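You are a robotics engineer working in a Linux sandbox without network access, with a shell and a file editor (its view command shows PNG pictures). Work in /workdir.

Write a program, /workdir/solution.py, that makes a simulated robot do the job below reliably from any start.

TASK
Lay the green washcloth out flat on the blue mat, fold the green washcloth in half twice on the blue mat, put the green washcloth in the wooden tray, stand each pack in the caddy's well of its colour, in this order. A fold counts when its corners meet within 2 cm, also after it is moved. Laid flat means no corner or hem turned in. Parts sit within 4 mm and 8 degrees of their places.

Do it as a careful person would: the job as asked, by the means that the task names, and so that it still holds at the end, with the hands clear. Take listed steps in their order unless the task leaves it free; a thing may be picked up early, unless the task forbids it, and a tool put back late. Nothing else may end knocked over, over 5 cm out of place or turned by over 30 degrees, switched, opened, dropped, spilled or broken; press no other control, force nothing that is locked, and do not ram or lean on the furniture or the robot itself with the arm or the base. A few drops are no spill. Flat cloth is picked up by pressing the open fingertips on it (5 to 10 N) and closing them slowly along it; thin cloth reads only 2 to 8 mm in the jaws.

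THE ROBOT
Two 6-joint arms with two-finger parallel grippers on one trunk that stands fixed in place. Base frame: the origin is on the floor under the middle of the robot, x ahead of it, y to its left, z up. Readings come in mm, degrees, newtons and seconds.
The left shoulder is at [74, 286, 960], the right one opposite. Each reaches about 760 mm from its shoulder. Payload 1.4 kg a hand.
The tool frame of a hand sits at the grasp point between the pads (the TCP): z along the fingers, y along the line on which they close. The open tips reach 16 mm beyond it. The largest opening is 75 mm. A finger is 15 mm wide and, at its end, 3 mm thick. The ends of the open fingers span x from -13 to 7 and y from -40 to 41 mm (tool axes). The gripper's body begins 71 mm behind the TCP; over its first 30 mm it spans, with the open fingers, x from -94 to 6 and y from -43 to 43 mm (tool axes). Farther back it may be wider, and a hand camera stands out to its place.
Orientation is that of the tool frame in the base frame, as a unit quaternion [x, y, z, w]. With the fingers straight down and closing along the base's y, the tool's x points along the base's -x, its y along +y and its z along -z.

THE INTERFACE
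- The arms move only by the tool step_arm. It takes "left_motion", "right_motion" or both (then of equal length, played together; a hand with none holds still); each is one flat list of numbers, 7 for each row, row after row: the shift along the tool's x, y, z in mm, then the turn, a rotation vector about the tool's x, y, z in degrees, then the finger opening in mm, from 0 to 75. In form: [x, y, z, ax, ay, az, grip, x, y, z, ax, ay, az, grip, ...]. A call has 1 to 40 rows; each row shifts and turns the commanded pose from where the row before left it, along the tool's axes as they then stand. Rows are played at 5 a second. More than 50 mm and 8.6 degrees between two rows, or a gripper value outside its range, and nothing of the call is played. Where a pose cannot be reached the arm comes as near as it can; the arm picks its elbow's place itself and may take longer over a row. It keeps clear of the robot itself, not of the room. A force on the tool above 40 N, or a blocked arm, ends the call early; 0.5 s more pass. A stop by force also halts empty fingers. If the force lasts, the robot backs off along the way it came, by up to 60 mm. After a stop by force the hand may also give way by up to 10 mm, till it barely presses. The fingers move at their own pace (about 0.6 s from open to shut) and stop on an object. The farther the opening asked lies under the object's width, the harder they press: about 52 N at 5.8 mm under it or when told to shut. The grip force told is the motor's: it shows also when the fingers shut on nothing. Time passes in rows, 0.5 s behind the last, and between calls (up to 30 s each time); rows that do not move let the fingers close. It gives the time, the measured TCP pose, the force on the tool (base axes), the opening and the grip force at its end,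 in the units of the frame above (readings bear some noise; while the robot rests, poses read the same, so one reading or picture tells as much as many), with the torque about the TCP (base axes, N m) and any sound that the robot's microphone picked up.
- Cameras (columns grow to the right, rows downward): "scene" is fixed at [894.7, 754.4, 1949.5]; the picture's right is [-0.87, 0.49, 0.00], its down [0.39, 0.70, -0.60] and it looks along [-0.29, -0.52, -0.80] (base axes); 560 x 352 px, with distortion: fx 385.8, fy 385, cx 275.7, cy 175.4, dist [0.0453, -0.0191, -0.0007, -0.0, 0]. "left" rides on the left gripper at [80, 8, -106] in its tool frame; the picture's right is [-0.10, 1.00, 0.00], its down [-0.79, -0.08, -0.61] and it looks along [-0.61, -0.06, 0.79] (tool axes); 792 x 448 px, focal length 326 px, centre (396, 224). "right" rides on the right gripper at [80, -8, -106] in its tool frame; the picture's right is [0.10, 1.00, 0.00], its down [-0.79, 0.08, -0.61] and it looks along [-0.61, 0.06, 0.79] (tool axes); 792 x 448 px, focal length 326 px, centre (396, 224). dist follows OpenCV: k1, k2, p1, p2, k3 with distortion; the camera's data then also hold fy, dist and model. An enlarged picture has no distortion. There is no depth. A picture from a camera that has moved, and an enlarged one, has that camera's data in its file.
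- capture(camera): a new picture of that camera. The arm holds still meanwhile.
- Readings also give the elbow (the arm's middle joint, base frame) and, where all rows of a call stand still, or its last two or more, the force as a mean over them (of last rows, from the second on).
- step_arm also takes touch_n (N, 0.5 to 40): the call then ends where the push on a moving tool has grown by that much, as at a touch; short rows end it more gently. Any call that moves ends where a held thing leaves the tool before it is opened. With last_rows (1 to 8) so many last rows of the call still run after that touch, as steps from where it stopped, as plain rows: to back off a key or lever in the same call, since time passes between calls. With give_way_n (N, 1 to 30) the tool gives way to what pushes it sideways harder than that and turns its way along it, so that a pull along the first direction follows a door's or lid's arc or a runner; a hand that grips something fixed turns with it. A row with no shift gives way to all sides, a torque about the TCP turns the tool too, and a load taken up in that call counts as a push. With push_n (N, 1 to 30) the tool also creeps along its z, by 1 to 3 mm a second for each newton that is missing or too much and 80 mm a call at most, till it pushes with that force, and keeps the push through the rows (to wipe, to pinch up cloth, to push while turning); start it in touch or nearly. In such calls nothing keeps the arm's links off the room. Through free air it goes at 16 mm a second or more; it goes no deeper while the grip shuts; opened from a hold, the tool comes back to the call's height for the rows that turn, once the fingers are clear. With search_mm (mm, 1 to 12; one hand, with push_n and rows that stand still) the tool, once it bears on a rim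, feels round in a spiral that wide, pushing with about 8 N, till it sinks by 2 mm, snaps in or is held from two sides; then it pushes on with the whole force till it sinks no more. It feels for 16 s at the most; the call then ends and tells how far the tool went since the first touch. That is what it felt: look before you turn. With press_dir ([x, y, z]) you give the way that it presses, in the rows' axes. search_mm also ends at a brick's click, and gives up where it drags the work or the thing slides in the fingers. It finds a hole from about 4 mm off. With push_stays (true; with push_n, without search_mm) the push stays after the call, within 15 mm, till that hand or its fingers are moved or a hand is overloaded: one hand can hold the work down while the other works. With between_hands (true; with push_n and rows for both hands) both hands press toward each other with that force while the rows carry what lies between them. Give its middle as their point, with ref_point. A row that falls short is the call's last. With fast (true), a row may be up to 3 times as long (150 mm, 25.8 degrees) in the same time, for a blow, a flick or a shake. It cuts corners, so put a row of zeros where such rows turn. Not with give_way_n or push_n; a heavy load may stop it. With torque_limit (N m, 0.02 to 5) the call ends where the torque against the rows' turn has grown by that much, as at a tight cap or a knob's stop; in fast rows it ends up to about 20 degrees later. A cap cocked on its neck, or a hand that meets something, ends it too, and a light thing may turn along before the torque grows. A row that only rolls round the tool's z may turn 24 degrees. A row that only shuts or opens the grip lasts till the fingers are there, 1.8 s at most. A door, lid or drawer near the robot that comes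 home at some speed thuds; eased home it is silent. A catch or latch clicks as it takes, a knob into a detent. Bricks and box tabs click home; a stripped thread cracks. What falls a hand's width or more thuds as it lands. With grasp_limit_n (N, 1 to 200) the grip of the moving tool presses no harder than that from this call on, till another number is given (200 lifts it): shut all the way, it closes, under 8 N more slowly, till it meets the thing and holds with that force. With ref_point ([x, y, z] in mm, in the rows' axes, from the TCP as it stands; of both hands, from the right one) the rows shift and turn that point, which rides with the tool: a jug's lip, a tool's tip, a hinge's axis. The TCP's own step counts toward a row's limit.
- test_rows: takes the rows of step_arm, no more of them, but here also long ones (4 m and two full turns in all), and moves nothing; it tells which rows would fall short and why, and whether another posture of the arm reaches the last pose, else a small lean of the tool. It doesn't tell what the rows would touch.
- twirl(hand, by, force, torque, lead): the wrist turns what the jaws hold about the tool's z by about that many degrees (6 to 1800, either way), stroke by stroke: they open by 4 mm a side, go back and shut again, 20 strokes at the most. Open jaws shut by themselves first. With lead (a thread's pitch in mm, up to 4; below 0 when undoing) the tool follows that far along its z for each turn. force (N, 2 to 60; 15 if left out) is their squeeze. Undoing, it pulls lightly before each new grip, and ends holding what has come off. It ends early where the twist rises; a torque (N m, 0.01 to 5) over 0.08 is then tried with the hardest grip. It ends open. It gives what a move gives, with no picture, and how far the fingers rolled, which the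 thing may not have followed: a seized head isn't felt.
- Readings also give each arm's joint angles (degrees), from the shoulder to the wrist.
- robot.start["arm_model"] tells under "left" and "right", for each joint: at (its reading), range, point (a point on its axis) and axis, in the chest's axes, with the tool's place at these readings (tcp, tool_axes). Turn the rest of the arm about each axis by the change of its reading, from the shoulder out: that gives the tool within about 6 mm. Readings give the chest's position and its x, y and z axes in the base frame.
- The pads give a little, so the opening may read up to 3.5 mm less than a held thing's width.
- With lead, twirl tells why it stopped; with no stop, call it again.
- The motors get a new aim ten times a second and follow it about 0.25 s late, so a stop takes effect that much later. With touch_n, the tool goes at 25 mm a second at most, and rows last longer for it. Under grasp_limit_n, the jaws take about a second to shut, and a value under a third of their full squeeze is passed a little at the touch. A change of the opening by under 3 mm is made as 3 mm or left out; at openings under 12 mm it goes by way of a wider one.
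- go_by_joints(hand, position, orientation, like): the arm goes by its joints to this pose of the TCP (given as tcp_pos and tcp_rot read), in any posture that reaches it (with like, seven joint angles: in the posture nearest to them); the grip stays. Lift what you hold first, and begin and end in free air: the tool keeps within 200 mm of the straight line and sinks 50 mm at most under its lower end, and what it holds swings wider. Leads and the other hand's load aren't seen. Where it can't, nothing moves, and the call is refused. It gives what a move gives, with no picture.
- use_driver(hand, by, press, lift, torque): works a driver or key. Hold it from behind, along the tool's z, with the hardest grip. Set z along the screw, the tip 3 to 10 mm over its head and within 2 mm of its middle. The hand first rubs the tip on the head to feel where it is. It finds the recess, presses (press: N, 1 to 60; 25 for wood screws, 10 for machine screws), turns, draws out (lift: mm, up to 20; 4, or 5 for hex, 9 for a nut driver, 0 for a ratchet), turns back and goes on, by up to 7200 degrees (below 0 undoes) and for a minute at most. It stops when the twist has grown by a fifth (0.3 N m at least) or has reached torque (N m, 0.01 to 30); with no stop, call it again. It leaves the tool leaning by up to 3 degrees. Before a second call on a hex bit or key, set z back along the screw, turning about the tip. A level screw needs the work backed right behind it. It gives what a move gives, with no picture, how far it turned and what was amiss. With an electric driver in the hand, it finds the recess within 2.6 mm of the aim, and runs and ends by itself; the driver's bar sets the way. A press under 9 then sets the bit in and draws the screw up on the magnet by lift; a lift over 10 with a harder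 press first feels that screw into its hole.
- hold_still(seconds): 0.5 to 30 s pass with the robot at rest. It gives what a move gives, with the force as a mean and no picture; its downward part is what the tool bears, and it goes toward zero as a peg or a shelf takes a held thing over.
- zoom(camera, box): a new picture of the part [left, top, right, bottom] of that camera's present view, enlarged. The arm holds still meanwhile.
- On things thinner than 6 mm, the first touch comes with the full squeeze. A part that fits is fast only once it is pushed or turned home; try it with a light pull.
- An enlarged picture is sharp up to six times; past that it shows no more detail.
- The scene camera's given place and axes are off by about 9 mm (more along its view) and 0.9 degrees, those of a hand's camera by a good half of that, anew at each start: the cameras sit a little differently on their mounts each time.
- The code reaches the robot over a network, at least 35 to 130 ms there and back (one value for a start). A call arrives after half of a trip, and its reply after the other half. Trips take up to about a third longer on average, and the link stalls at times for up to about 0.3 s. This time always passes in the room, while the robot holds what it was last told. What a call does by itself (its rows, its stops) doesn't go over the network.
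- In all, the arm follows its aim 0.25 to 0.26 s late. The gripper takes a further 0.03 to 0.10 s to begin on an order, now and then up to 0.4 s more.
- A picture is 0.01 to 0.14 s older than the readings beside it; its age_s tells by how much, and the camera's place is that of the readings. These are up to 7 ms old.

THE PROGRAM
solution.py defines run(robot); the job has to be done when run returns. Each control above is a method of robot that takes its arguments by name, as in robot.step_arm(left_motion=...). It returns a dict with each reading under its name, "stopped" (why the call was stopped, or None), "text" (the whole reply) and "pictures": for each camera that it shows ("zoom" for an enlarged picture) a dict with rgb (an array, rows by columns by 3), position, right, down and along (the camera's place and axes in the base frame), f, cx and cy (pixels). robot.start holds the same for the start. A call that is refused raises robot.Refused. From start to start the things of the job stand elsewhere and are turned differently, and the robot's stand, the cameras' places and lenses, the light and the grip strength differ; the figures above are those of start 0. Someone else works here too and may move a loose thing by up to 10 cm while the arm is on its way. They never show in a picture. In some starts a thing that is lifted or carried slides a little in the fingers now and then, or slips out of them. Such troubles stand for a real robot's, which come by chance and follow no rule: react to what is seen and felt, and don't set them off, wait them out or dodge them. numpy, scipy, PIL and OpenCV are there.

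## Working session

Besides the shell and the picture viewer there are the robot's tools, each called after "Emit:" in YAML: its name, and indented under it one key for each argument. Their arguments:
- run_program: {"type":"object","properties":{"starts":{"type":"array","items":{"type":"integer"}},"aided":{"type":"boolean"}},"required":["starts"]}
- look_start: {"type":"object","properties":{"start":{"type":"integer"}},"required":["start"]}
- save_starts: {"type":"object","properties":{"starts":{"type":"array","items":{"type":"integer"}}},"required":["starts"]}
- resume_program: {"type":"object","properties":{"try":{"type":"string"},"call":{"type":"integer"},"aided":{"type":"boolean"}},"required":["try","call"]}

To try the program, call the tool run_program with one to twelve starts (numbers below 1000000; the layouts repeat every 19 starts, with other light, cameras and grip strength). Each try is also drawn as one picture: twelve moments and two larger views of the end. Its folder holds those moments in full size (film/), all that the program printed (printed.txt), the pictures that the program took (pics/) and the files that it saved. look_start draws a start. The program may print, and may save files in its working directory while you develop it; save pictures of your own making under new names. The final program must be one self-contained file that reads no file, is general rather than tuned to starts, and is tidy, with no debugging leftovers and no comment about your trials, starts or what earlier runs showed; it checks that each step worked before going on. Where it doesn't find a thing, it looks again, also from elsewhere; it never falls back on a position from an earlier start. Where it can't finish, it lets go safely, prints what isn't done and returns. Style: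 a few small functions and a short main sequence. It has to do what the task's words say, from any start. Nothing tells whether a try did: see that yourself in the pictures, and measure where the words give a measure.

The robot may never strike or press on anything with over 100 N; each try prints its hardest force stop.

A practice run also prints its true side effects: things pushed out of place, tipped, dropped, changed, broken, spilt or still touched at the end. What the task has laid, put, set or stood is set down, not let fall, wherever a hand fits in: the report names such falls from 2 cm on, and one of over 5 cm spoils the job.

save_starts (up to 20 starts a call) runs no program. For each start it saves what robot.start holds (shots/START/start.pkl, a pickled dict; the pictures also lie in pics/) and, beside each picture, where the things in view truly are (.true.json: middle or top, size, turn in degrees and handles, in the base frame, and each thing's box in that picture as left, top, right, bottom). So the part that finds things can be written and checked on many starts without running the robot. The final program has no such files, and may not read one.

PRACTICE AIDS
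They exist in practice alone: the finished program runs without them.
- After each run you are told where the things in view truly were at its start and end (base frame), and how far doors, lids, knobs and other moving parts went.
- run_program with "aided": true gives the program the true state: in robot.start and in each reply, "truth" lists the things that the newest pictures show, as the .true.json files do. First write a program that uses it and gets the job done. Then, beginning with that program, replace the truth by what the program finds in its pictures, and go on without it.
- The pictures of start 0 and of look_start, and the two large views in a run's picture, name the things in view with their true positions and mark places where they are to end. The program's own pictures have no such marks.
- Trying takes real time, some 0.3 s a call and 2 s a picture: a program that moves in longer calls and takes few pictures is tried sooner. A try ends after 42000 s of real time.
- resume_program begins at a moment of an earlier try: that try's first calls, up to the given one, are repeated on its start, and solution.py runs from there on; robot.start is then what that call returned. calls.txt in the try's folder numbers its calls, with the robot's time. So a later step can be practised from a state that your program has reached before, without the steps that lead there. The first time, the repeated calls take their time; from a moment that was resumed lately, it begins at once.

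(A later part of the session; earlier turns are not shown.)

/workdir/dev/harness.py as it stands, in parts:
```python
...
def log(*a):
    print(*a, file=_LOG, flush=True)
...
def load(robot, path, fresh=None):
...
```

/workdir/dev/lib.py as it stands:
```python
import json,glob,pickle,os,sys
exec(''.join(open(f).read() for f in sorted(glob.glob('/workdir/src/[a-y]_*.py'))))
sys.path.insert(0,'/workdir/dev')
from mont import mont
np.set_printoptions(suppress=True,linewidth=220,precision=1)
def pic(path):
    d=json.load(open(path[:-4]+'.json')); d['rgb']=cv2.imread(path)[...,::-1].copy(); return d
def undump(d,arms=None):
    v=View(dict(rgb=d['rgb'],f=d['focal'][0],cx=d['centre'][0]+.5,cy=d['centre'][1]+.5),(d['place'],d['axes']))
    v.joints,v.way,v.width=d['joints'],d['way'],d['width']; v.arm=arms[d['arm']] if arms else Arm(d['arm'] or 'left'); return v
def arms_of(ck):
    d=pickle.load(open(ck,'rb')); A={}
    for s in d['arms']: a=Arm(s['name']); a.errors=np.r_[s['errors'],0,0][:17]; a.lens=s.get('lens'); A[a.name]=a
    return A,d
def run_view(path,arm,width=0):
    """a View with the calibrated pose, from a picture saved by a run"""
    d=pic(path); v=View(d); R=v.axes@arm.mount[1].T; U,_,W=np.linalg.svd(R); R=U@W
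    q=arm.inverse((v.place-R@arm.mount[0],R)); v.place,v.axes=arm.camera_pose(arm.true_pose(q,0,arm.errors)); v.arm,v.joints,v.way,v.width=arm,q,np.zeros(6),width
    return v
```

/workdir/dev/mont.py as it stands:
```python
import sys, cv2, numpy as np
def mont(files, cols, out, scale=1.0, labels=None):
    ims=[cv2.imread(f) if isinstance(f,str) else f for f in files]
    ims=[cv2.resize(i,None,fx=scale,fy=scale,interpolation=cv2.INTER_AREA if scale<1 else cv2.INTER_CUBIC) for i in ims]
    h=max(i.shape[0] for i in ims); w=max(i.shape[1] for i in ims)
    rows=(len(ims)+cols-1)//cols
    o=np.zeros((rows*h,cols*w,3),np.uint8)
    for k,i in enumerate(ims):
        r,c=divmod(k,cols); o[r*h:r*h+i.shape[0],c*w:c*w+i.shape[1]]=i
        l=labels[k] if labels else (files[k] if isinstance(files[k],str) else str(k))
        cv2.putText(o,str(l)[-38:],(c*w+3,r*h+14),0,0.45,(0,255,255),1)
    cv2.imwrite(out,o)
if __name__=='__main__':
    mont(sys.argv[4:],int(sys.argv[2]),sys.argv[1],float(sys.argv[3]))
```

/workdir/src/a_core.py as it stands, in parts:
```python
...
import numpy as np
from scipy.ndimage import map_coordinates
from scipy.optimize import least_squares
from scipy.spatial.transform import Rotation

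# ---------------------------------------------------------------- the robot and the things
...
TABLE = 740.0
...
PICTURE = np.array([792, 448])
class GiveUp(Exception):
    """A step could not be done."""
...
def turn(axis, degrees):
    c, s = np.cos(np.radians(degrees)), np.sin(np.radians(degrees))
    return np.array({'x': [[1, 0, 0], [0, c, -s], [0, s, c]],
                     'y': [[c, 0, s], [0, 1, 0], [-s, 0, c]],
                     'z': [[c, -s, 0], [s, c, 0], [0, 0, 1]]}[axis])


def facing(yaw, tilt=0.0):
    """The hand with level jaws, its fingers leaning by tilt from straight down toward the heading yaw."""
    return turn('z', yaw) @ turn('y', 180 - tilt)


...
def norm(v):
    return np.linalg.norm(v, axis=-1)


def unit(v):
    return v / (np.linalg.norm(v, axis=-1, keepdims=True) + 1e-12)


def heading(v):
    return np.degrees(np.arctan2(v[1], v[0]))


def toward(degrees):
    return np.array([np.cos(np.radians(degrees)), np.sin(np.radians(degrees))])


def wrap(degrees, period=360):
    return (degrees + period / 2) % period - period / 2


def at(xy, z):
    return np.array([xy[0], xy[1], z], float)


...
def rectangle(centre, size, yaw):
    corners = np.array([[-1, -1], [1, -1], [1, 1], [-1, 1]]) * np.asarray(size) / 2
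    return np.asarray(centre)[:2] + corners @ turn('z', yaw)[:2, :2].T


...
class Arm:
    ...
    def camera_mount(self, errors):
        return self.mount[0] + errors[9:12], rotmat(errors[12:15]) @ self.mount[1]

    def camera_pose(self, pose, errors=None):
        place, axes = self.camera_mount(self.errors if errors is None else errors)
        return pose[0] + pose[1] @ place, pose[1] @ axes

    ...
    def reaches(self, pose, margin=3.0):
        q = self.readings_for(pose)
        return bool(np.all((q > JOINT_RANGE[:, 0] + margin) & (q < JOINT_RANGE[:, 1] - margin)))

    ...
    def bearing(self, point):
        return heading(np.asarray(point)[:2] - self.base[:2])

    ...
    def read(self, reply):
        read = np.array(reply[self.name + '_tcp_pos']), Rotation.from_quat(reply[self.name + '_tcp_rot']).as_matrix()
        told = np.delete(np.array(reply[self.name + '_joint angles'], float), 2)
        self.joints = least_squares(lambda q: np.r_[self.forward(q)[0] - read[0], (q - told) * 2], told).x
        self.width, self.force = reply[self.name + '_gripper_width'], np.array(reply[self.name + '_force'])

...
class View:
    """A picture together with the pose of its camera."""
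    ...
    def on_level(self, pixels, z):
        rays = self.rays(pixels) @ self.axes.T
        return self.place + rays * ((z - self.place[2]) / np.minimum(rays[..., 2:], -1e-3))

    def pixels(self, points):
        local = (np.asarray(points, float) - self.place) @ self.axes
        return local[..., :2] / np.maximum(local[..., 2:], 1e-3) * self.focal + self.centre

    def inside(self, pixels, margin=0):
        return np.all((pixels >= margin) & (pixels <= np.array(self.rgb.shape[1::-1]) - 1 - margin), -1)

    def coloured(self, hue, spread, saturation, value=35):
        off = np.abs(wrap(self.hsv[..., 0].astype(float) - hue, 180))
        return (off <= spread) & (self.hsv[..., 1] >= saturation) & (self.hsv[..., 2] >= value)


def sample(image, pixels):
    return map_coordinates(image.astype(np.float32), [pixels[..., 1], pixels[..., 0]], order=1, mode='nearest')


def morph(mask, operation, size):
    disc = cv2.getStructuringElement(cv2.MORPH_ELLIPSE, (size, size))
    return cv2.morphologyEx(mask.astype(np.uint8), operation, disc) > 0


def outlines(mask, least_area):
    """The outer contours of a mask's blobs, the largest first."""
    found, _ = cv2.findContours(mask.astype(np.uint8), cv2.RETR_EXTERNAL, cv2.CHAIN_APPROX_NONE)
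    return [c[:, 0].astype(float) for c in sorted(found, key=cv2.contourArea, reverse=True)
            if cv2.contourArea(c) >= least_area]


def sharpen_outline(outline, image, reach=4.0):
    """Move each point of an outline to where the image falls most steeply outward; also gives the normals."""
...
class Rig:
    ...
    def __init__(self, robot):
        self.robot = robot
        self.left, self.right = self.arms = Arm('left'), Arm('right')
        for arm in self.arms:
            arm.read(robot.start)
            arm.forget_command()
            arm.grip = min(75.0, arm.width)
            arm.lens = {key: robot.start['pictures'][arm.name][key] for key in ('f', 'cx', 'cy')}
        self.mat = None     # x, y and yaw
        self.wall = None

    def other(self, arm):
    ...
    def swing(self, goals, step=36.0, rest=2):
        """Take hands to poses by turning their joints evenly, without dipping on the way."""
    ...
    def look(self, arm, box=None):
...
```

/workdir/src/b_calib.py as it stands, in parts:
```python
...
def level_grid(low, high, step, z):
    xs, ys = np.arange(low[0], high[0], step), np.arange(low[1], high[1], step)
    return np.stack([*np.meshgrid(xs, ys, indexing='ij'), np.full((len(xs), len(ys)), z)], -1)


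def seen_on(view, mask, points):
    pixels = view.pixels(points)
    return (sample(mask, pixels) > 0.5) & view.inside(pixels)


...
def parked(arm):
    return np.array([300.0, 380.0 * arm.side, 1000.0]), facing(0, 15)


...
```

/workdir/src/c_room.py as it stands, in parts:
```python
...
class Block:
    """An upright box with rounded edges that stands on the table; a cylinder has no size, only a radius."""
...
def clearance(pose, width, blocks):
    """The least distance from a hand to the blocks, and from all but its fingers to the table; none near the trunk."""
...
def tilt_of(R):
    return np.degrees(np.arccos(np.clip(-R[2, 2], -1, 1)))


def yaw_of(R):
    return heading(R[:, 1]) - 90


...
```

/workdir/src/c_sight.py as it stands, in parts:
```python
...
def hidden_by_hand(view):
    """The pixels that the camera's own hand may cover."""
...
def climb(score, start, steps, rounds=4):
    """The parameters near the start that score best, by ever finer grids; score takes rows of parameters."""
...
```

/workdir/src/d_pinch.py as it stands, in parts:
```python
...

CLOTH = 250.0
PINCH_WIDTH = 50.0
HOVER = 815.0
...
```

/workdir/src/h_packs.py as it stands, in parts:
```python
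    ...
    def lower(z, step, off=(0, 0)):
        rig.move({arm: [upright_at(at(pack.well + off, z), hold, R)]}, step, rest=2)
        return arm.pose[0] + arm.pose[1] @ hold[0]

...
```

View /tmp/m.png

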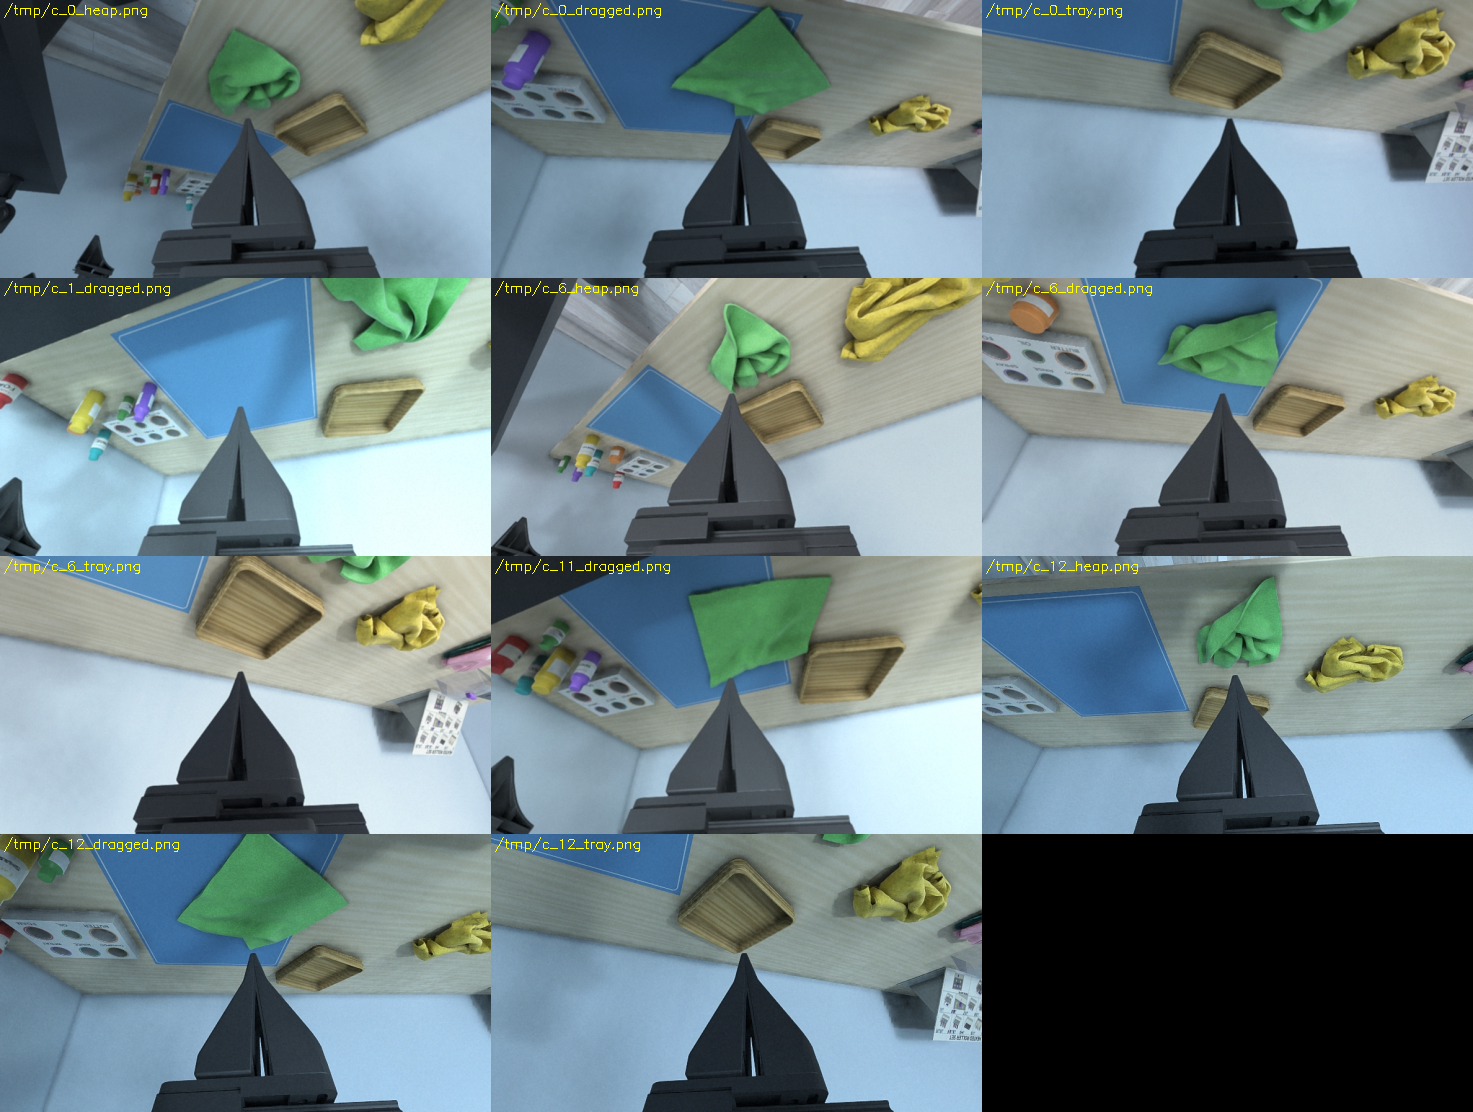

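```bash
cd /workdir && cat > dev/t_c1.py <<'EOF'
exec(open('/workdir/dev/lib.py').read())
rows=[]
for s in range(39):
    base=f'/workdir/shots/{s}/pics/'
    f=[x for x in glob.glob(base+'*scene.png')][0]
    d=pic(f); v=View(d); T={t['name']:t for t in json.load(open(f[:-4]+'.true.json'))} if isinstance(json.load(open(f[:-4]+'.true.json')),list) else None
    if T is None:
        J=json.load(open(f[:-4]+'.true.json')); k=[k for k in J if isinstance(J[k],list)][0]; T={t['name']:t for t in J[k]}
    out=[s]
    for n in ('wooden tray','yellow t-shirt','green washcloth'):
        t=[T[k] for k in T if n in k.lower()]
        if not t: out+= [-1]*3; continue
        l,tp,r,b=t[0]['box']; cx,cy=(l+r)/2,(tp+b)/2; w,h=(r-l)*.22,(b-tp)*.22
        P=v.hsv[int(cy-h):int(cy+h)+1,int(cx-w):int(cx+w)+1].reshape(-1,3); out+=list(np.median(P,0)) if len(P) else [-1]*3
    m=T['blue mat']['top']; px=v.pixels(np.array([[m[0]-170,m[1]+520,740],[m[0]+100,m[1]+480,740],[m[0]-190,m[1]+230,740]]))
    out+=list(np.median([[sample(v.hsv[...,k],p[None])[0] for k in range(3)] for p in px],0))+list(np.round(v.place))
    rows.append(out)
print(np.array(rows,int))
Ls=pickle.load(open('dev/layouts.pkl','rb'))
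for k,l in (Ls.items() if isinstance(Ls,dict) else enumerate(Ls)): print(k,np.round(l['mat']),np.round(l['tray']),np.round(l['yaw']))
EOF
python3 dev/t_c1.py; ls runs/017_start16/pics | tail
```

```text
[[   0   -1   -1   -1   -1   -1   -1   66  114  111   36   17  129  895  754 1950]
 [   1   25   83  136   -1   -1   -1   65  119  135   44   24  177  632  586 1692]
 [   2   -1   -1   -1   -1   -1   -1   65  115  153   41   19  160  746  846 1443]
 [   3   -1   -1   -1   -1   -1   -1   68  121  179   76   19  172  707  755 1658]
 [   4   22   85  124   -1   -1   -1   65  109  154   29   19  171  768  719 1560]
 [   5   28   71  153   -1   -1   -1   67  120  144   61   18  203  555 -267 1953]
 [   6   -1   -1   -1   -1   -1   -1   65  112  150   43   15  159  609  850 1436]
 [   7   -1   -1   -1   -1   -1   -1   68  125  200   74   27  191  735  853 1440]
 [   8   -1   -1   -1   -1   -1   -1   68  124  145   73   17  143  735  808 1559]
 [   9   -1   -1   -1   -1   -1   -1   64  124  120   44   28  147  622  659 1573]
 [  10   25   76  117   -1   -1   -1   67  117  154   54   16  122   62  694 2031]
 [  11   23   86   99   -1   -1   -1   63  115   88  103   56   41 -451 -387 1581]
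 [  12   -1   -1   -1   -1   -1   -1   67  121  133   63   17  155  716  769 2032]
 [  13   24   90  121   -1   -1   -1   64  114  151   35   33  124  126  836 1495]
 [  14   -1   -1   -1   -1   -1   -1   66  118  139   51   13  138  852  692 2064]
 [  15   -1   -1   -1   -1   -1   -1   67  123   98   56   17  103  754  686 1556]
 [  16   -1   -1   -1   -1   -1   -1   67  122  135   60   22  148  682  615 1699]
 [  17   -1   -1   -1   -1   -1   -1   64  114  143   34   24  147  719  566 1719]
 [  18   25   80   81   -1   -1   -1   66  120   87   43   24   99  663  589 1669]
 [  19   -1   -1   -1   -1   -1   -1   65  110  157   39   19  179  764  526 1714]
 [  20   -1   -1   -1   -1   -1   -1   69  129  112   76   23  145  729 1067 1638]
 [  21   -1   -1   -1   -1   -1   -1   63  111  145   34   23  157  689  648 1700]
 [  22   -1   -1   -1   -1   -1   -1   64  114  146   35   20  138  823 1198 2258]
 [  23   30   64  102   -1   -1   -1   68  128  139   76   25  146  766  443 1782]
 [  24   -1   -1   -1   -1   -1   -1   67  123  142   64   20  188  568 -184 1966]
 [  25   -1   -1   -1   -1   -1   -1   67  123  122   69   22  152  801  735 2018]
 [  26   -1   -1   -1   -1   -1   -1   62  114  139   31   33  142  700 1025 1826]
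 [  27   -1   -1   -1   -1   -1   -1   63  114  136   29   27  139  725  878 1457]
 [  28   -1   -1   -1   -1   -1   -1   63  121  125   40   35  126  438  550 1695]
 [  29   25   78  104   -1   -1   -1   65  122  125   50   17  135  581  500 1782]
 [  30   27   68  110   -1   -1   -1   68  123   97   68   15  151  703  509 1668]
 [  31   -1   -1   -1   -1   -1   -1   66  118  120   49   20  148  752  632 1662]
 [  32   29   60   96   -1   -1   -1   69  122  111   80   19  132  748  524 1706]
 [  33   -1   -1   -1   -1   -1   -1   66  123  166   58   19  167  848  613 1666]
 [  34   -1   -1   -1   -1   -1   -1   66  108  113   32   23  127 -166 -417 1773]
 [  35   21   96  112   -1   -1   -1   63  107  129   24   27  145  738  703 1590]
 [  36   -1   -1   -1   -1   -1   -1   69  120  180   74   20  178  736  900 1888]
 [  37   98   62   51   -1   -1   -1   64  116  118   41   28  159 -194 -418 1775]
 [  38   -1   -1   -1   -1   -1   -1   65  117  139   48   22  150  776  973 1756]]
0 [ 578. -100.] [782. 207.] -103.0
1 [428. -50.] [619. 265.] -101.0
2 [528.   0.] [683. 336.] -78.0
3 [528.  50.] [742. 369.] -102.0
4 [428.   0.] [646. 323.] -84.0
5 [428.   0.] [630. 315.] -112.0
6 [528.   0.] [672. 320.] -95.0
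7 [528.   0.] [681. 336.] -76.0
8 [528.   0.] [759. 311.] -116.0
9 [ 578. -150.] [755. 177.] -113.0
10 [ 478. -100.] [657. 241.] -116.0
11 [ 378. -100.] [571. 219.] -102.0
12 [478. -50.] [685. 274.] -113.0
13 [428.   0.] [557. 354.] -86.0
14 [528.   0.] [735. 336.] -90.0
15 [428. -50.] [599. 305.] -98.0
16 [478.   0.] [656. 335.] -91.0
17 [ 528. -100.] [761. 214.] -120.0
18 [ 428. -100.] [598. 247.] -113.0
133_zoom.png
134_scene.json
134_scene.png
135_left.json
135_left.png
135_left.png.s.jpg
139_zoom.json
139_zoom.png
140_scene.json
140_scene.png
```

```bash
cd /workdir && cat > dev/t_c2.py <<'EOF'
exec(open('/workdir/dev/lib.py').read())
for s in (0,1,3,6,11,12):
    X=pickle.load(open(f'/workdir/runs/019_start{s}/data.pkl','rb')); D=X['D']['tray']; v=undump(D['views'][0]); T=D['truth']
    t=T['wooden tray']; c=np.array(t['centre'][:2])+X['off']
    def st(P):
        px=v.pixels(P); H=np.array([sample(v.hsv[...,k],px) for k in range(3)]); R=np.array([sample(v.rgb[...,k],px) for k in range(3)])+1
        return np.percentile(H[0],[5,50,95]),np.percentile(H[1],[5,50,95]),np.percentile(H[2],[5,95]),np.percentile(np.log(R[0]/R[2]),[5,50,95]).round(2)*100
    g=np.array(list(itertools.product(np.linspace(-95,95,30),repeat=2)))@turn('z',t['yaw'])[:2,:2].T+c
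    print(s,'tray',*st(np.c_[g,np.full(len(g),778)]))
    a=np.linspace(0,360,200); g=c+175*toward(a).T; g=g[(g[:,0]<c[0]+60)&(g[:,1]>c[1]-60)]
    print('  table',*st(np.c_[g,np.full(len(g),740)]))
    sh=[T[k] for k in T if 'shirt' in k]
    if sh:
        g=np.array(sh[0]['centre'][:2])+X['off']+np.random.uniform(-45,45,(300,2)); print('  shirt',*st(np.c_[g,np.full(len(g),770)]))
EOF
python3 dev/t_c2.py; ls runs/017_start16/pics/*left.png
```

```text
0 tray [23.1 25.5 29.8] [50.3 73.9 92.5] [ 51.9 141.3] [23. 34. 45.]
  table [50.  61.  76.5] [13.1 16.4 22. ] [ 92.1 149.1] [-3. -0.  3.]
  shirt [26.1 29.  31. ] [101.6 126.5 159.1] [ 86.3 198.2] [ 49.  68. 100.]
1 tray [28.  30.3 33.2] [61.9 70.9 80.9] [ 93.6 169.4] [25. 32. 39.]
  table [62.9 69.1 73.3] [23.8 25.7 29.4] [179.9 209.8] [-5. -3. -1.]
  shirt [67.  71.5 76.6] [23. 27. 29.] [189.  201.8] [-7. -4. -2.]
3 tray [23.3 26.  29.1] [59.6 73.  92.6] [ 61.7 165.3] [25. 34. 46.]
  table [55.4 66.2 74. ] [15.3 17.7 19.3] [167.5 190. ] [-3. -2.  1.]
  shirt [28.4 31.  33. ] [ 89.9 116.8 146.5] [102.6 226.8] [38. 60. 89.]
6 tray [20.1 21.7 23. ] [ 78.   90.6 107.2] [ 73.3 181.9] [36. 44. 55.]
  table [26.  31.6 64. ] [ 18.1  25.9 107.5] [ 95.9 197.5] [-9.  9. 19.]
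  shirt [25.8 27.  28. ] [102.3 127.4 156. ] [117.2 241.5] [50. 69. 98.]
11 tray [21.9 23.  24.7] [ 77.2  88.4 100.1] [ 70.9 147. ] [35. 42. 50.]
  table [34.  40.4 45.8] [18.2 23.9 28.3] [113.6 177.4] [ 4.  6. 10.]
  shirt [32.9 43.  48.5] [15.4 19.9 26.7] [156.  182.1] [ 2.  5. 10.]
12 tray [26.2 29.3 35. ] [52.6 67.  81.9] [ 57.  125.9] [20. 30. 39.]
  table [68.1 77.1 82.1] [22.  24.2 27.5] [136.6 157.8] [-8. -6. -3.]
  shirt [29.9 32.6 35. ] [ 98.2 123.1 148.6] [ 82.  184.6] [41. 62. 87.]
runs/017_start16/pics/128_left.png
runs/017_start16/pics/135_left.png
```

View /workdir/runs/017_start16/pics/135_left.png

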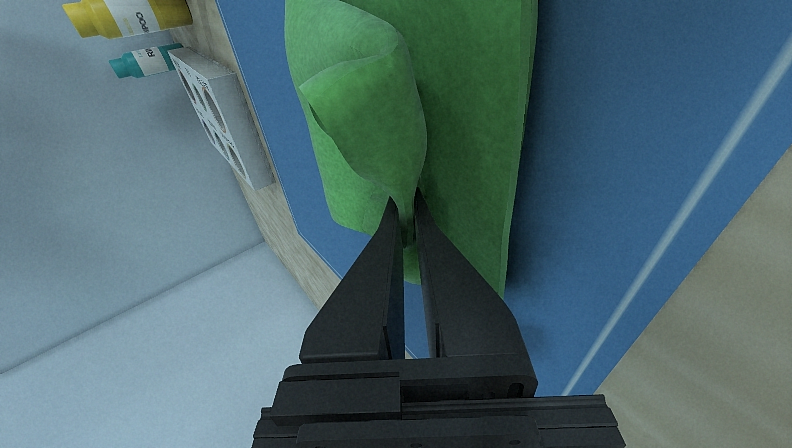

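```bash
cd /workdir
cat > src/e_clothsight.py <<'EOF'
# ---------------------------------------------------------------- seeing the cloth and the tray

CLOTH, TRAY, TRAY_TOP, TRAY_FLOOR = 254.0, 205.0, TABLE + 40, TABLE + 5
ONE_LAYER, TWO_LAYERS, FOUR_LAYERS = (TABLE + 4,), (TABLE + 7,), (TABLE + 6, TABLE + 16)    # heights of the outline


def is_cloth(view):
    red, green, blue = cv2.split(cv2.GaussianBlur(view.rgb, (0, 0), 0.8).astype(float))
    return green - np.maximum(red, blue) > 0.15 * green + 2


def is_tray(view):
    return morph(view.coloured(26, 12, 46), cv2.MORPH_CLOSE, 5)


class Shape:
    """An outline on the table, counter-clockwise, with the smallest rectangle round it."""

    def __init__(self, outline, levels, unseen):
        self.levels, self.unseen = levels, unseen
        self.area = cv2.contourArea(outline.astype(np.float32), oriented=True)
        outline, self.area = outline[::1 if self.area > 0 else -1], abs(self.area)
        run = np.r_[0, np.cumsum(norm(np.diff(outline, axis=0)))]
        self.outline = np.array([np.interp(np.arange(0, run[-1], 2.0), run, part) for part in outline.T]).T
        centre, size, yaw = cv2.minAreaRect(self.outline.astype(np.float32))
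        self.centre, self.yaw = np.array(centre), wrap(yaw, 90)
        self.size = np.array(size if abs(wrap(yaw, 180)) < 45 else size[::-1])
        self.box = rectangle(self.centre, self.size, self.yaw)      # near right, far right, far left, near left

    def angles(self, reach):
        """The inner angle at each point, between the chords to the points so many mm before and after it."""
        before, after = (np.roll(self.outline, k * reach // 2, 0) - self.outline for k in (1, -1))
        return (heading(before.T) - heading(after.T)) % 360

    def corners(self):
        """The outline's corners in their order, as (index, the way inward, how unlike a cloth's own corner it is)."""
        fine, wide = self.angles(10), self.angles(28)
        both, found = fine + wide, []
        for k in np.nonzero((both == minimum_filter1d(both, 21, mode='wrap')) & (wide < 132))[0]:
            flanks = self.outline[[k - 17, (k + 17) % len(both)]] - self.outline[k]
            found.append((k, unit(unit(flanks).sum(0)), max(0, fine[k] - 100) + abs(wide[k] - 85)))
        return found

    def fills(self, low, high, slack):
        """Whether it is a rectangle with sides in these ranges, whose corners lack no more than the slack."""
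        lacking = max(norm(self.outline - corner).min() for corner in self.box)
        return bool(np.all((self.size > low) & (self.size < high)) and lacking < slack and not len(self.unseen))


def shapes(rig, views, is_thing, levels):
    """The things of one colour to the left of the packs, the largest first; each part is taken from the best picture."""
    step, layers = 2.0, []
    grids = np.array([level_grid(rig.mat[:2] - [330, 200], rig.mat[:2] + [420, 660], step, z) for z in levels])
    for view in views:
        shown = seen_on(view, ~hidden_by_hand(view), grids).all(0)
        layers.append((shown, shown * sample(is_thing(view), view.pixels(grids)).min(0)))
    known, cover = np.zeros(grids.shape[1:3], bool), np.zeros(grids.shape[1:3])
    for shown, thing in sorted(layers, key=lambda layer: -layer[1].sum()):
        known, cover = known | shown, np.where(known, cover, thing)
    cover, found = cv2.GaussianBlur(cover, (0, 0), 0.6), []
    for cells in outlines(cover > 0.5, 4000 / step ** 2):
        cut = sample(morph(~known, cv2.MORPH_DILATE, 5), cells) > 0.5
        outline = grids[0, 0, 0, :2] + step * sharpen_outline(cells, cover, 2.0)[0][:, ::-1]
        found.append(Shape(outline, levels, outline[cut]))
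    return found


def blank_view(arm, pose):
    view = View({'rgb': np.zeros((*PICTURE[::-1], 3), np.uint8), **arm.lens}, arm.camera_pose(pose))
    view.arm, view.width = arm, 0.0
    return view


def best_view(rig, arm, points):
    """The pose from which a hand's camera sees most of the points, from as steeply above as may be."""
    view, middle, options = blank_view(arm, arm.pose), (points.min(0) + points.max(0)) / 2, []
    free, (place, axes) = ~hidden_by_hand(view), arm.camera_mount(arm.errors)
    for off, tilt, ahead, aside in itertools.product(range(-90, 91, 30), range(-30, 41, 10), (19, 25, 31), (-22, 0, 22)):
        R = facing(arm.bearing(middle) + off, tilt)
        ray, view.axes = R @ turn('y', -ahead) @ turn('x', aside)[:, 2], R @ axes
        for height in (300, 370, 440, 510) if ray[2] < -0.6 else ():
            view.place = middle + ray * height / ray[2]
            pixels = view.pixels(points)
            columns, rows = pixels[view.inside(pixels, 6)].astype(int).T
            cost = 0.6 * np.degrees(np.arccos(-ray[2])) + 0.03 * height + 0.04 * abs(off) + 0.1 * abs(aside)
            options.append((cost - 150 * free[rows, columns].sum() / len(points), (view.place - R @ place, R)))
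    for _, pose in sorted(options, key=lambda option: option[0]):
        if pose[0][0] > 190 and arm.side * pose[0][1] > -90 and arm.reaches(pose, 5) and clearance(pose, 0, [rig.wall]) > 40:
            return pose
    raise GiveUp('a part of the table cannot be looked at')


def ring(centre, radius, z):
    return np.array([at(centre + radius * toward(angle), z) for angle in range(0, 360, 10)])


def see(rig, find, places, radius):
    """Look at places in turn until find gives a shape, and then from as many sides as it takes to see all of it."""
    arm, views, places = rig.left, [], list(places)
    wanted, arm.grip = ring(places.pop(0), radius, TABLE), 0.0
    for _ in range(len(places) + 4):
        rig.swing({arm: best_view(rig, arm, wanted), rig.right: parked(rig.right)})
        views.append(rig.look(arm))
        shape = find(views)
        if shape is not None and not len(shape.unseen):
            break
        if shape is not None:
            wanted = np.concatenate([ring(point, 45, TABLE)[::6] for point in shape.unseen[::1 + len(shape.unseen) // 12]]
                                    + [ring(shape.centre, shape.size.mean() / 2, TABLE)])
        elif places:
            wanted = ring(places.pop(0), radius, TABLE)
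    return shape


def table_places(rig):
    return [rig.mat[:2] + offset for offset in ([0, 0], [-60, 340], [200, 300], [80, 520])]


def see_cloth(rig, levels=ONE_LAYER):
    def find(views):
        return next(iter(shapes(rig, views, is_cloth, levels)), None)

    rough = find([View(rig.robot.capture(camera='scene')['pictures']['scene'])])
    places = table_places(rig) if rough is None else [rough.centre] + table_places(rig)
    cloth = see(rig, find, places, 190 if rough is None else min(190, norm(rough.size) / 2 + 20))
    if cloth is None:
        raise GiveUp('the washcloth was not found')
    return cloth


def tray_in(rig, views):
    """The brown shape that is most like the tray's square, or like a part of it where it is not all seen."""
    found = [shape for shape in shapes(rig, views, is_tray, (TABLE + 3, TRAY_TOP - 2))
             if shape.fills(TRAY - 20, TRAY + 15, 25) or len(shape.unseen) and shape.size.max() < 1.45 * TRAY]
    return min(found, key=lambda shape: np.abs(shape.size - TRAY).sum() + len(shape.unseen), default=None)


def see_tray(rig, views=()):
    rough = tray_in(rig, views) or rig.tray
    places = ([rough.centre] if rough else []) + table_places(rig)[::-1]
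    tray = see(rig, lambda views: tray_in(rig, views), places, 165)
    if tray is None or len(tray.unseen):
        raise GiveUp('the wooden tray was not found')
    rig.tray = tray


def realign(cloth, view, point, radius):
    """How the outline near a point must shift and turn to lie on the edges that a picture shows; None if it won't."""
    free = ~morph(hidden_by_hand(view), cv2.MORPH_DILATE, 7)
    edges = np.concatenate([np.zeros((0, 2))] + outlines(is_cloth(view), 300))
    edges = view.on_level(edges[view.inside(edges, 2) & (sample(free, edges) > 0.5)], cloth.levels[0])[:, :2]
    near = cloth.outline[norm(cloth.outline - point) < radius]
    near = near[seen_on(view, free, np.c_[near, np.full(len(near), cloth.levels[0])])] - point
    if len(edges) < 20 or len(near) < 12:
        return None
    tree = cKDTree(edges)

    def score(fits):
        moved = np.array([near @ turn('z', fit[2])[:2, :2].T + fit[:2] for fit in fits])
        gaps = tree.query(point + moved, distance_upper_bound=40)[0]
        return np.mean(1 / (1 + (gaps / 3) ** 2), 1) - 0.002 * norm(fits[:, :2]) - 0.004 * np.abs(fits[:, 2])

    fit, agreement = climb(score, [0, 0, 0], [7, 7, 2], 6)
    return fit if agreement > 0.42 else None


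EOF
python3 - <<'EOF'
import re
p='/workdir/src/a_core.py'; s=open(p).read()
s=s.replace("from scipy.ndimage import map_coordinates\n","from scipy.ndimage import map_coordinates, minimum_filter1d\n").replace("from scipy.spatial.transform import Rotation\n","from scipy.spatial import cKDTree\nfrom scipy.spatial.transform import Rotation\n")
s=s.replace("        self.wall = None\n","        self.wall = self.tray = None\n")
open(p,'w').write(s)
p='/workdir/src/d_pinch.py'; s=open(p).read()
s=s.replace("CLOTH = 250.0\n","")
open(p,'w').write(s)
EOF
cat >> dev/lib.py <<'EOF'
exec(open('/workdir/dev/draw.py').read())
EOF
cat > dev/draw.py <<'EOF'
def top_view(view, shape, centre=None, half=200, marks=(), scale=1.0, z=744):
    c = shape.centre if centre is None else centre
    g = level_grid(c - half, c + half, 1 / scale, z)[::-1, ::-1]; px = view.pixels(g).astype(np.float32)
    im = cv2.remap(view.rgb[..., ::-1].copy(), px[..., 0], px[..., 1], cv2.INTER_LINEAR)
    P = lambda p: tuple(int(round(v)) for v in ((c + half - p[:2]) * scale)[::-1])
    if shape is not None:
        for p in shape.outline[::2]: cv2.circle(im, P(p), 0, (0, 0, 255), -1)
        for k, inw, b in shape.corners():
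            p = shape.outline[k]; cv2.line(im, P(p), P(p + 22 * inw), (255, 255, 255), 1); cv2.putText(im, '%d' % b, P(p - 12 * inw), 0, .45, (0, 255, 255), 1)
    for m in marks: cv2.circle(im, P(np.array(m)), 3, (255, 0, 255), 1)
    return im
EOF
cat > dev/t_c3.py <<'EOF'
exec(open('/workdir/dev/lib.py').read())
import time
class R_: pass
ims=[];lab=[]
for s in (0,1,3,6,11,12):
    X=pickle.load(open(f'/workdir/runs/019_start{s}/data.pkl','rb')); A,d=arms_of(f'/workdir/runs/019_start{s}/ck_cal.pkl')
    for a in A.values(): a.errors=np.r_[X['errors'][a.name],0,0][:17]; a.lens=dict(f=326,cx=396,cy=224)
    rig=R_(); rig.mat=X['mat']; rig.wall=Block([0,rig.mat[1]-1540],3000,(4000,2000))
    D=X['D']; V=[undump(v,A) for v in D['tray']['views']]; t=D['tray']['truth']['wooden tray']
    for v in V:
        tr=tray_in(rig,[v]); print(s,'tray',None if tr is None else (tr.centre-X['off']-t['centre'][:2],tr.size,round(wrap(tr.yaw-t['yaw'],90),1),len(tr.unseen)))
    for key in ('heap','dragged'):
        if not D.get(key,{}).get('views'): continue
        V=[undump(v,A) for v in D[key]['views']]; t0=time.time(); sh=shapes(rig,V,is_cloth,ONE_LAYER)[0]; t1=time.time()
        C=np.array(D[key]['truth']['green washcloth']['own_corners'])[:,:2]+X['off']
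        best=max(V,key=lambda v:shapes(rig,[v],is_cloth,ONE_LAYER)[0].area if shapes(rig,[v],is_cloth,ONE_LAYER) else 0)
        ims.append(top_view(best,sh,marks=C)); lab.append(f'{s} {key} {sh.area/254**2:.2f} {len(sh.unseen)}')
        t2=time.time(); pose=best_view(rig,A['left'],ring(sh.centre,min(190,norm(sh.size)/2+20),740)); v=blank_view(A['left'],pose)
        print('   ',key,'%.2f %.2f'%(t1-t0,time.time()-t2),sh.centre,'view',pose[0],round(yaw_of(pose[1])),round(tilt_of(pose[1])),'cam',v.place,'seen %.2f'%seen_on(v,~hidden_by_hand(v),np.c_[sh.outline,np.full(len(sh.outline),744)]).mean())
        if key=='heap':
            v=undump(D['hover']['views'][0],A); print('    hover',realign(sh,v,C[2],50))
mont(ims,4,'/tmp/m.png',0.9,lab)
EOF
python3 dev/t_c3.py
```

```text
0 tray (array([-8.9,  1.1]), array([201.2, 200.7]), -1.4, 0)
0 tray (array([-3.3,  1. ]), array([204.9, 200.8]), -0.7, 27)Traceback (most recent call last):
  File "/workdir/dev/t_c3.py", line 18, in <module>
    t2=time.time(); pose=best_view(rig,A['left'],ring(sh.centre,min(190,norm(sh.size)/2+20),740)); v=blank_view(A['left'],pose)
                         ~~~~~~~~~^^^^^^^^^^^^^^^^^^^^^^^^^^^^^^^^^^^^^^^^^^^^^^^^^^^^^^^^^^^^^^^
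  File "<string>", line 895, in best_view
  File "<string>", line 193, in pose
  File "<string>", line 158, in true_pose
TypeError: unsupported operand type(s) for +: 'NoneType' and 'float'
```

View /tmp/m.png

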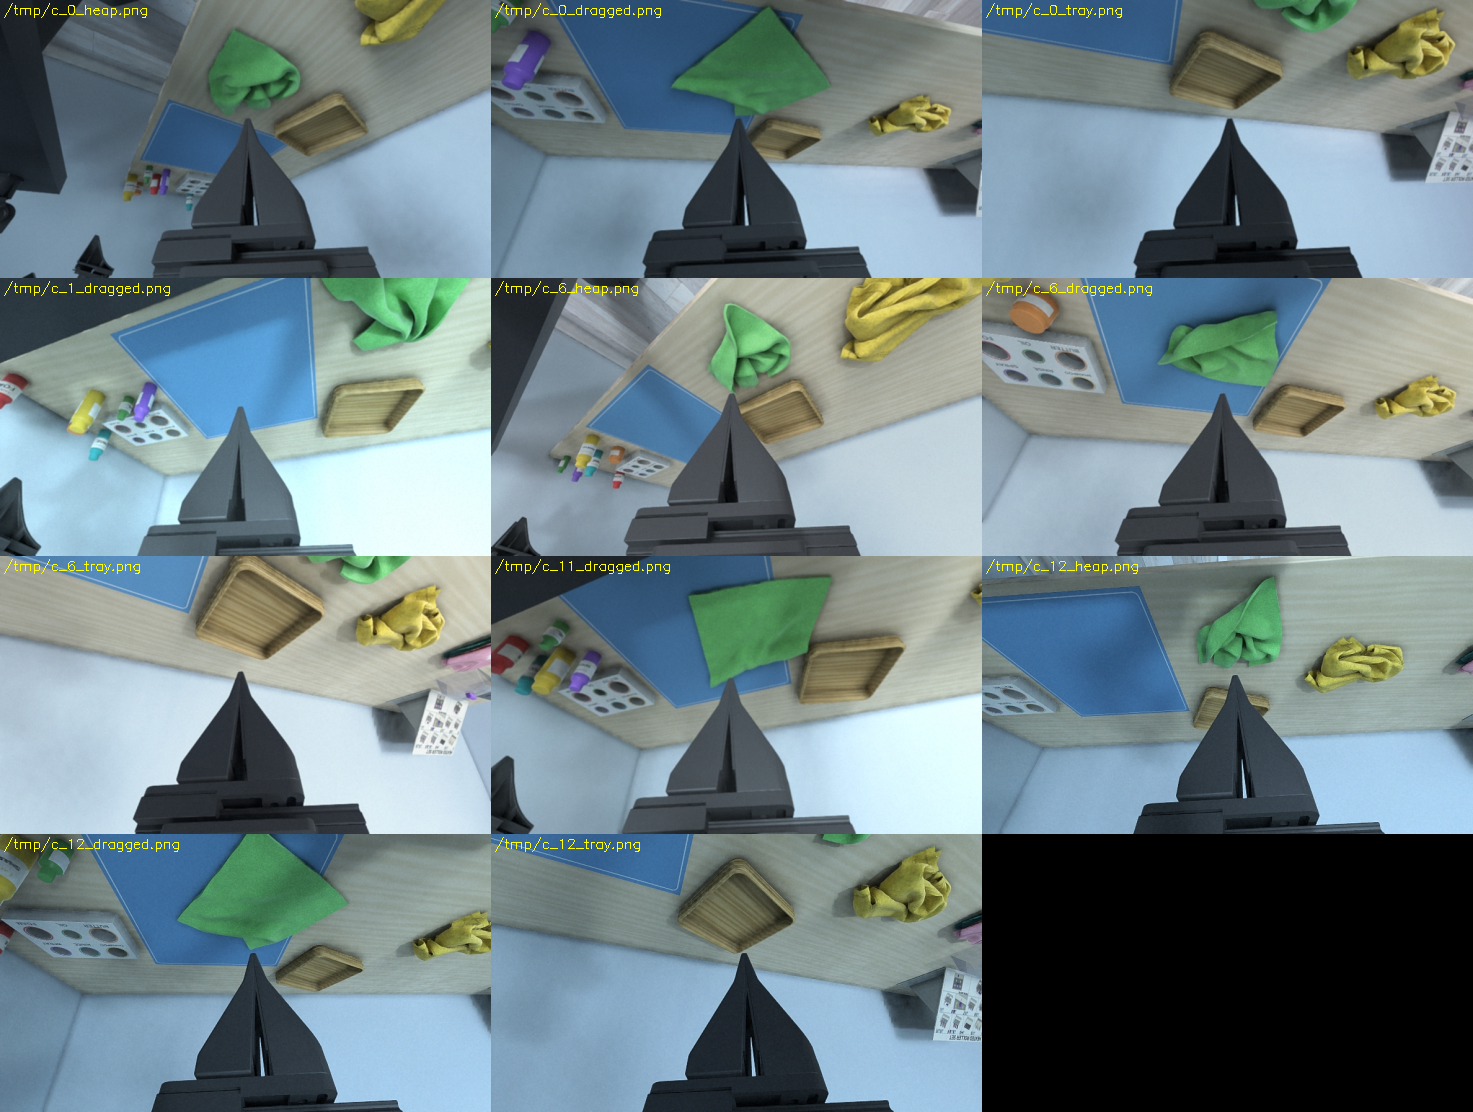

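```bash
cd /workdir && sed -i 's/view, middle, options = blank_view(arm, arm.pose)/view, middle, options = blank_view(arm, parked(arm))/' src/e_clothsight.py && rm /tmp/m.png && python3 dev/t_c3.py
```

```text
0 tray (array([-8.9,  1.1]), array([201.2, 200.7]), -1.4, 0)
0 tray (array([-3.3,  1. ]), array([204.9, 200.8]), -0.7, 27)
    heap 0.12 0.08 [527.3 239.6] view [ 279.4   67.6 1022.6] -7 10 cam [ 182.9   84.4 1110. ] seen 1.00
    hover [ -0.4 -16.2   3.9]
    dragged 0.11 0.07 [547.2  54. ] view [ 409.9  355.4 1040.9] -27 20 cam [ 312.2  409.5 1110. ] seen 1.00
1 tray (array([1.6, 0.9]), array([204.5, 205.8]), 0.1, 11)
1 tray (array([3.5, 2.2]), array([204.7, 203.9]), 0.3, 0)
    dragged 0.13 0.09 [322.5 283.5] view [310.  266.1 980.3] -94 30 cam [ 322.9  289.9 1110. ] seen 0.83
3 tray (array([0.1, 1.6]), array([203.7, 203.7]), -0.5, 61)
3 tray (array([-0.6,  2.4]), array([203.7, 206. ]), -0.4, 66)
    heap 0.11 0.07 [480.2 402.3] view [ 303.7  149.2 1021.9] 14 10 cam [ 214.6  133.8 1110. ] seen 1.00
    hover [-1.5  3.7  0.1]
6 tray (array([-2.4,  5.4]), array([206.5, 208.4]), -0.5, 23)
6 tray (array([-3.3,  1.2]), array([206.7, 206.7]), -1.0, 20)
    heap 0.12 0.08 [457.2 374.7] view [ 349.5  168.3 1008. ] 11 0 cam [ 271.   162.2 1110. ] seen 1.00
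    hover [ 1.1 -2.2  1.1]
    dragged 0.11 0.07 [487.7  55.9] view [ 194.9  147.5 1023.2] -60 10 cam [ 154.5  233.7 1110. ] seen 1.00
11 tray (array([2.1, 0.1]), array([208., 205.]), -0.4, 1)
11 tray (array([4.7, 0.8]), array([206.9, 207.3]), -0.4, 35)
    dragged 0.12 0.07 [411.6  27.1] view [ 303.6  386.3 1063.9] -38 30 cam [ 215.1  468.1 1110. ] seen 1.00
12 tray (array([-3.8,  3.5]), array([201. , 202.9]), -0.4, 34)
12 tray (array([-4.2,  2.8]), array([200.1, 203.7]), -0.1, 26)
    heap 0.12 0.08 [387.3 313.4] view [ 213.2  489.6 1029.5] 2 10 cam [ 120.9  485.1 1110. ] seen 1.00
    hover [-16.8  -5.9  -4. ]
    dragged 0.11 0.08 [448.9  47.4] view [ 342.1  369.6 1046.8] -33 20 cam [ 253.8  426.3 1110. ] seen 1.00
```

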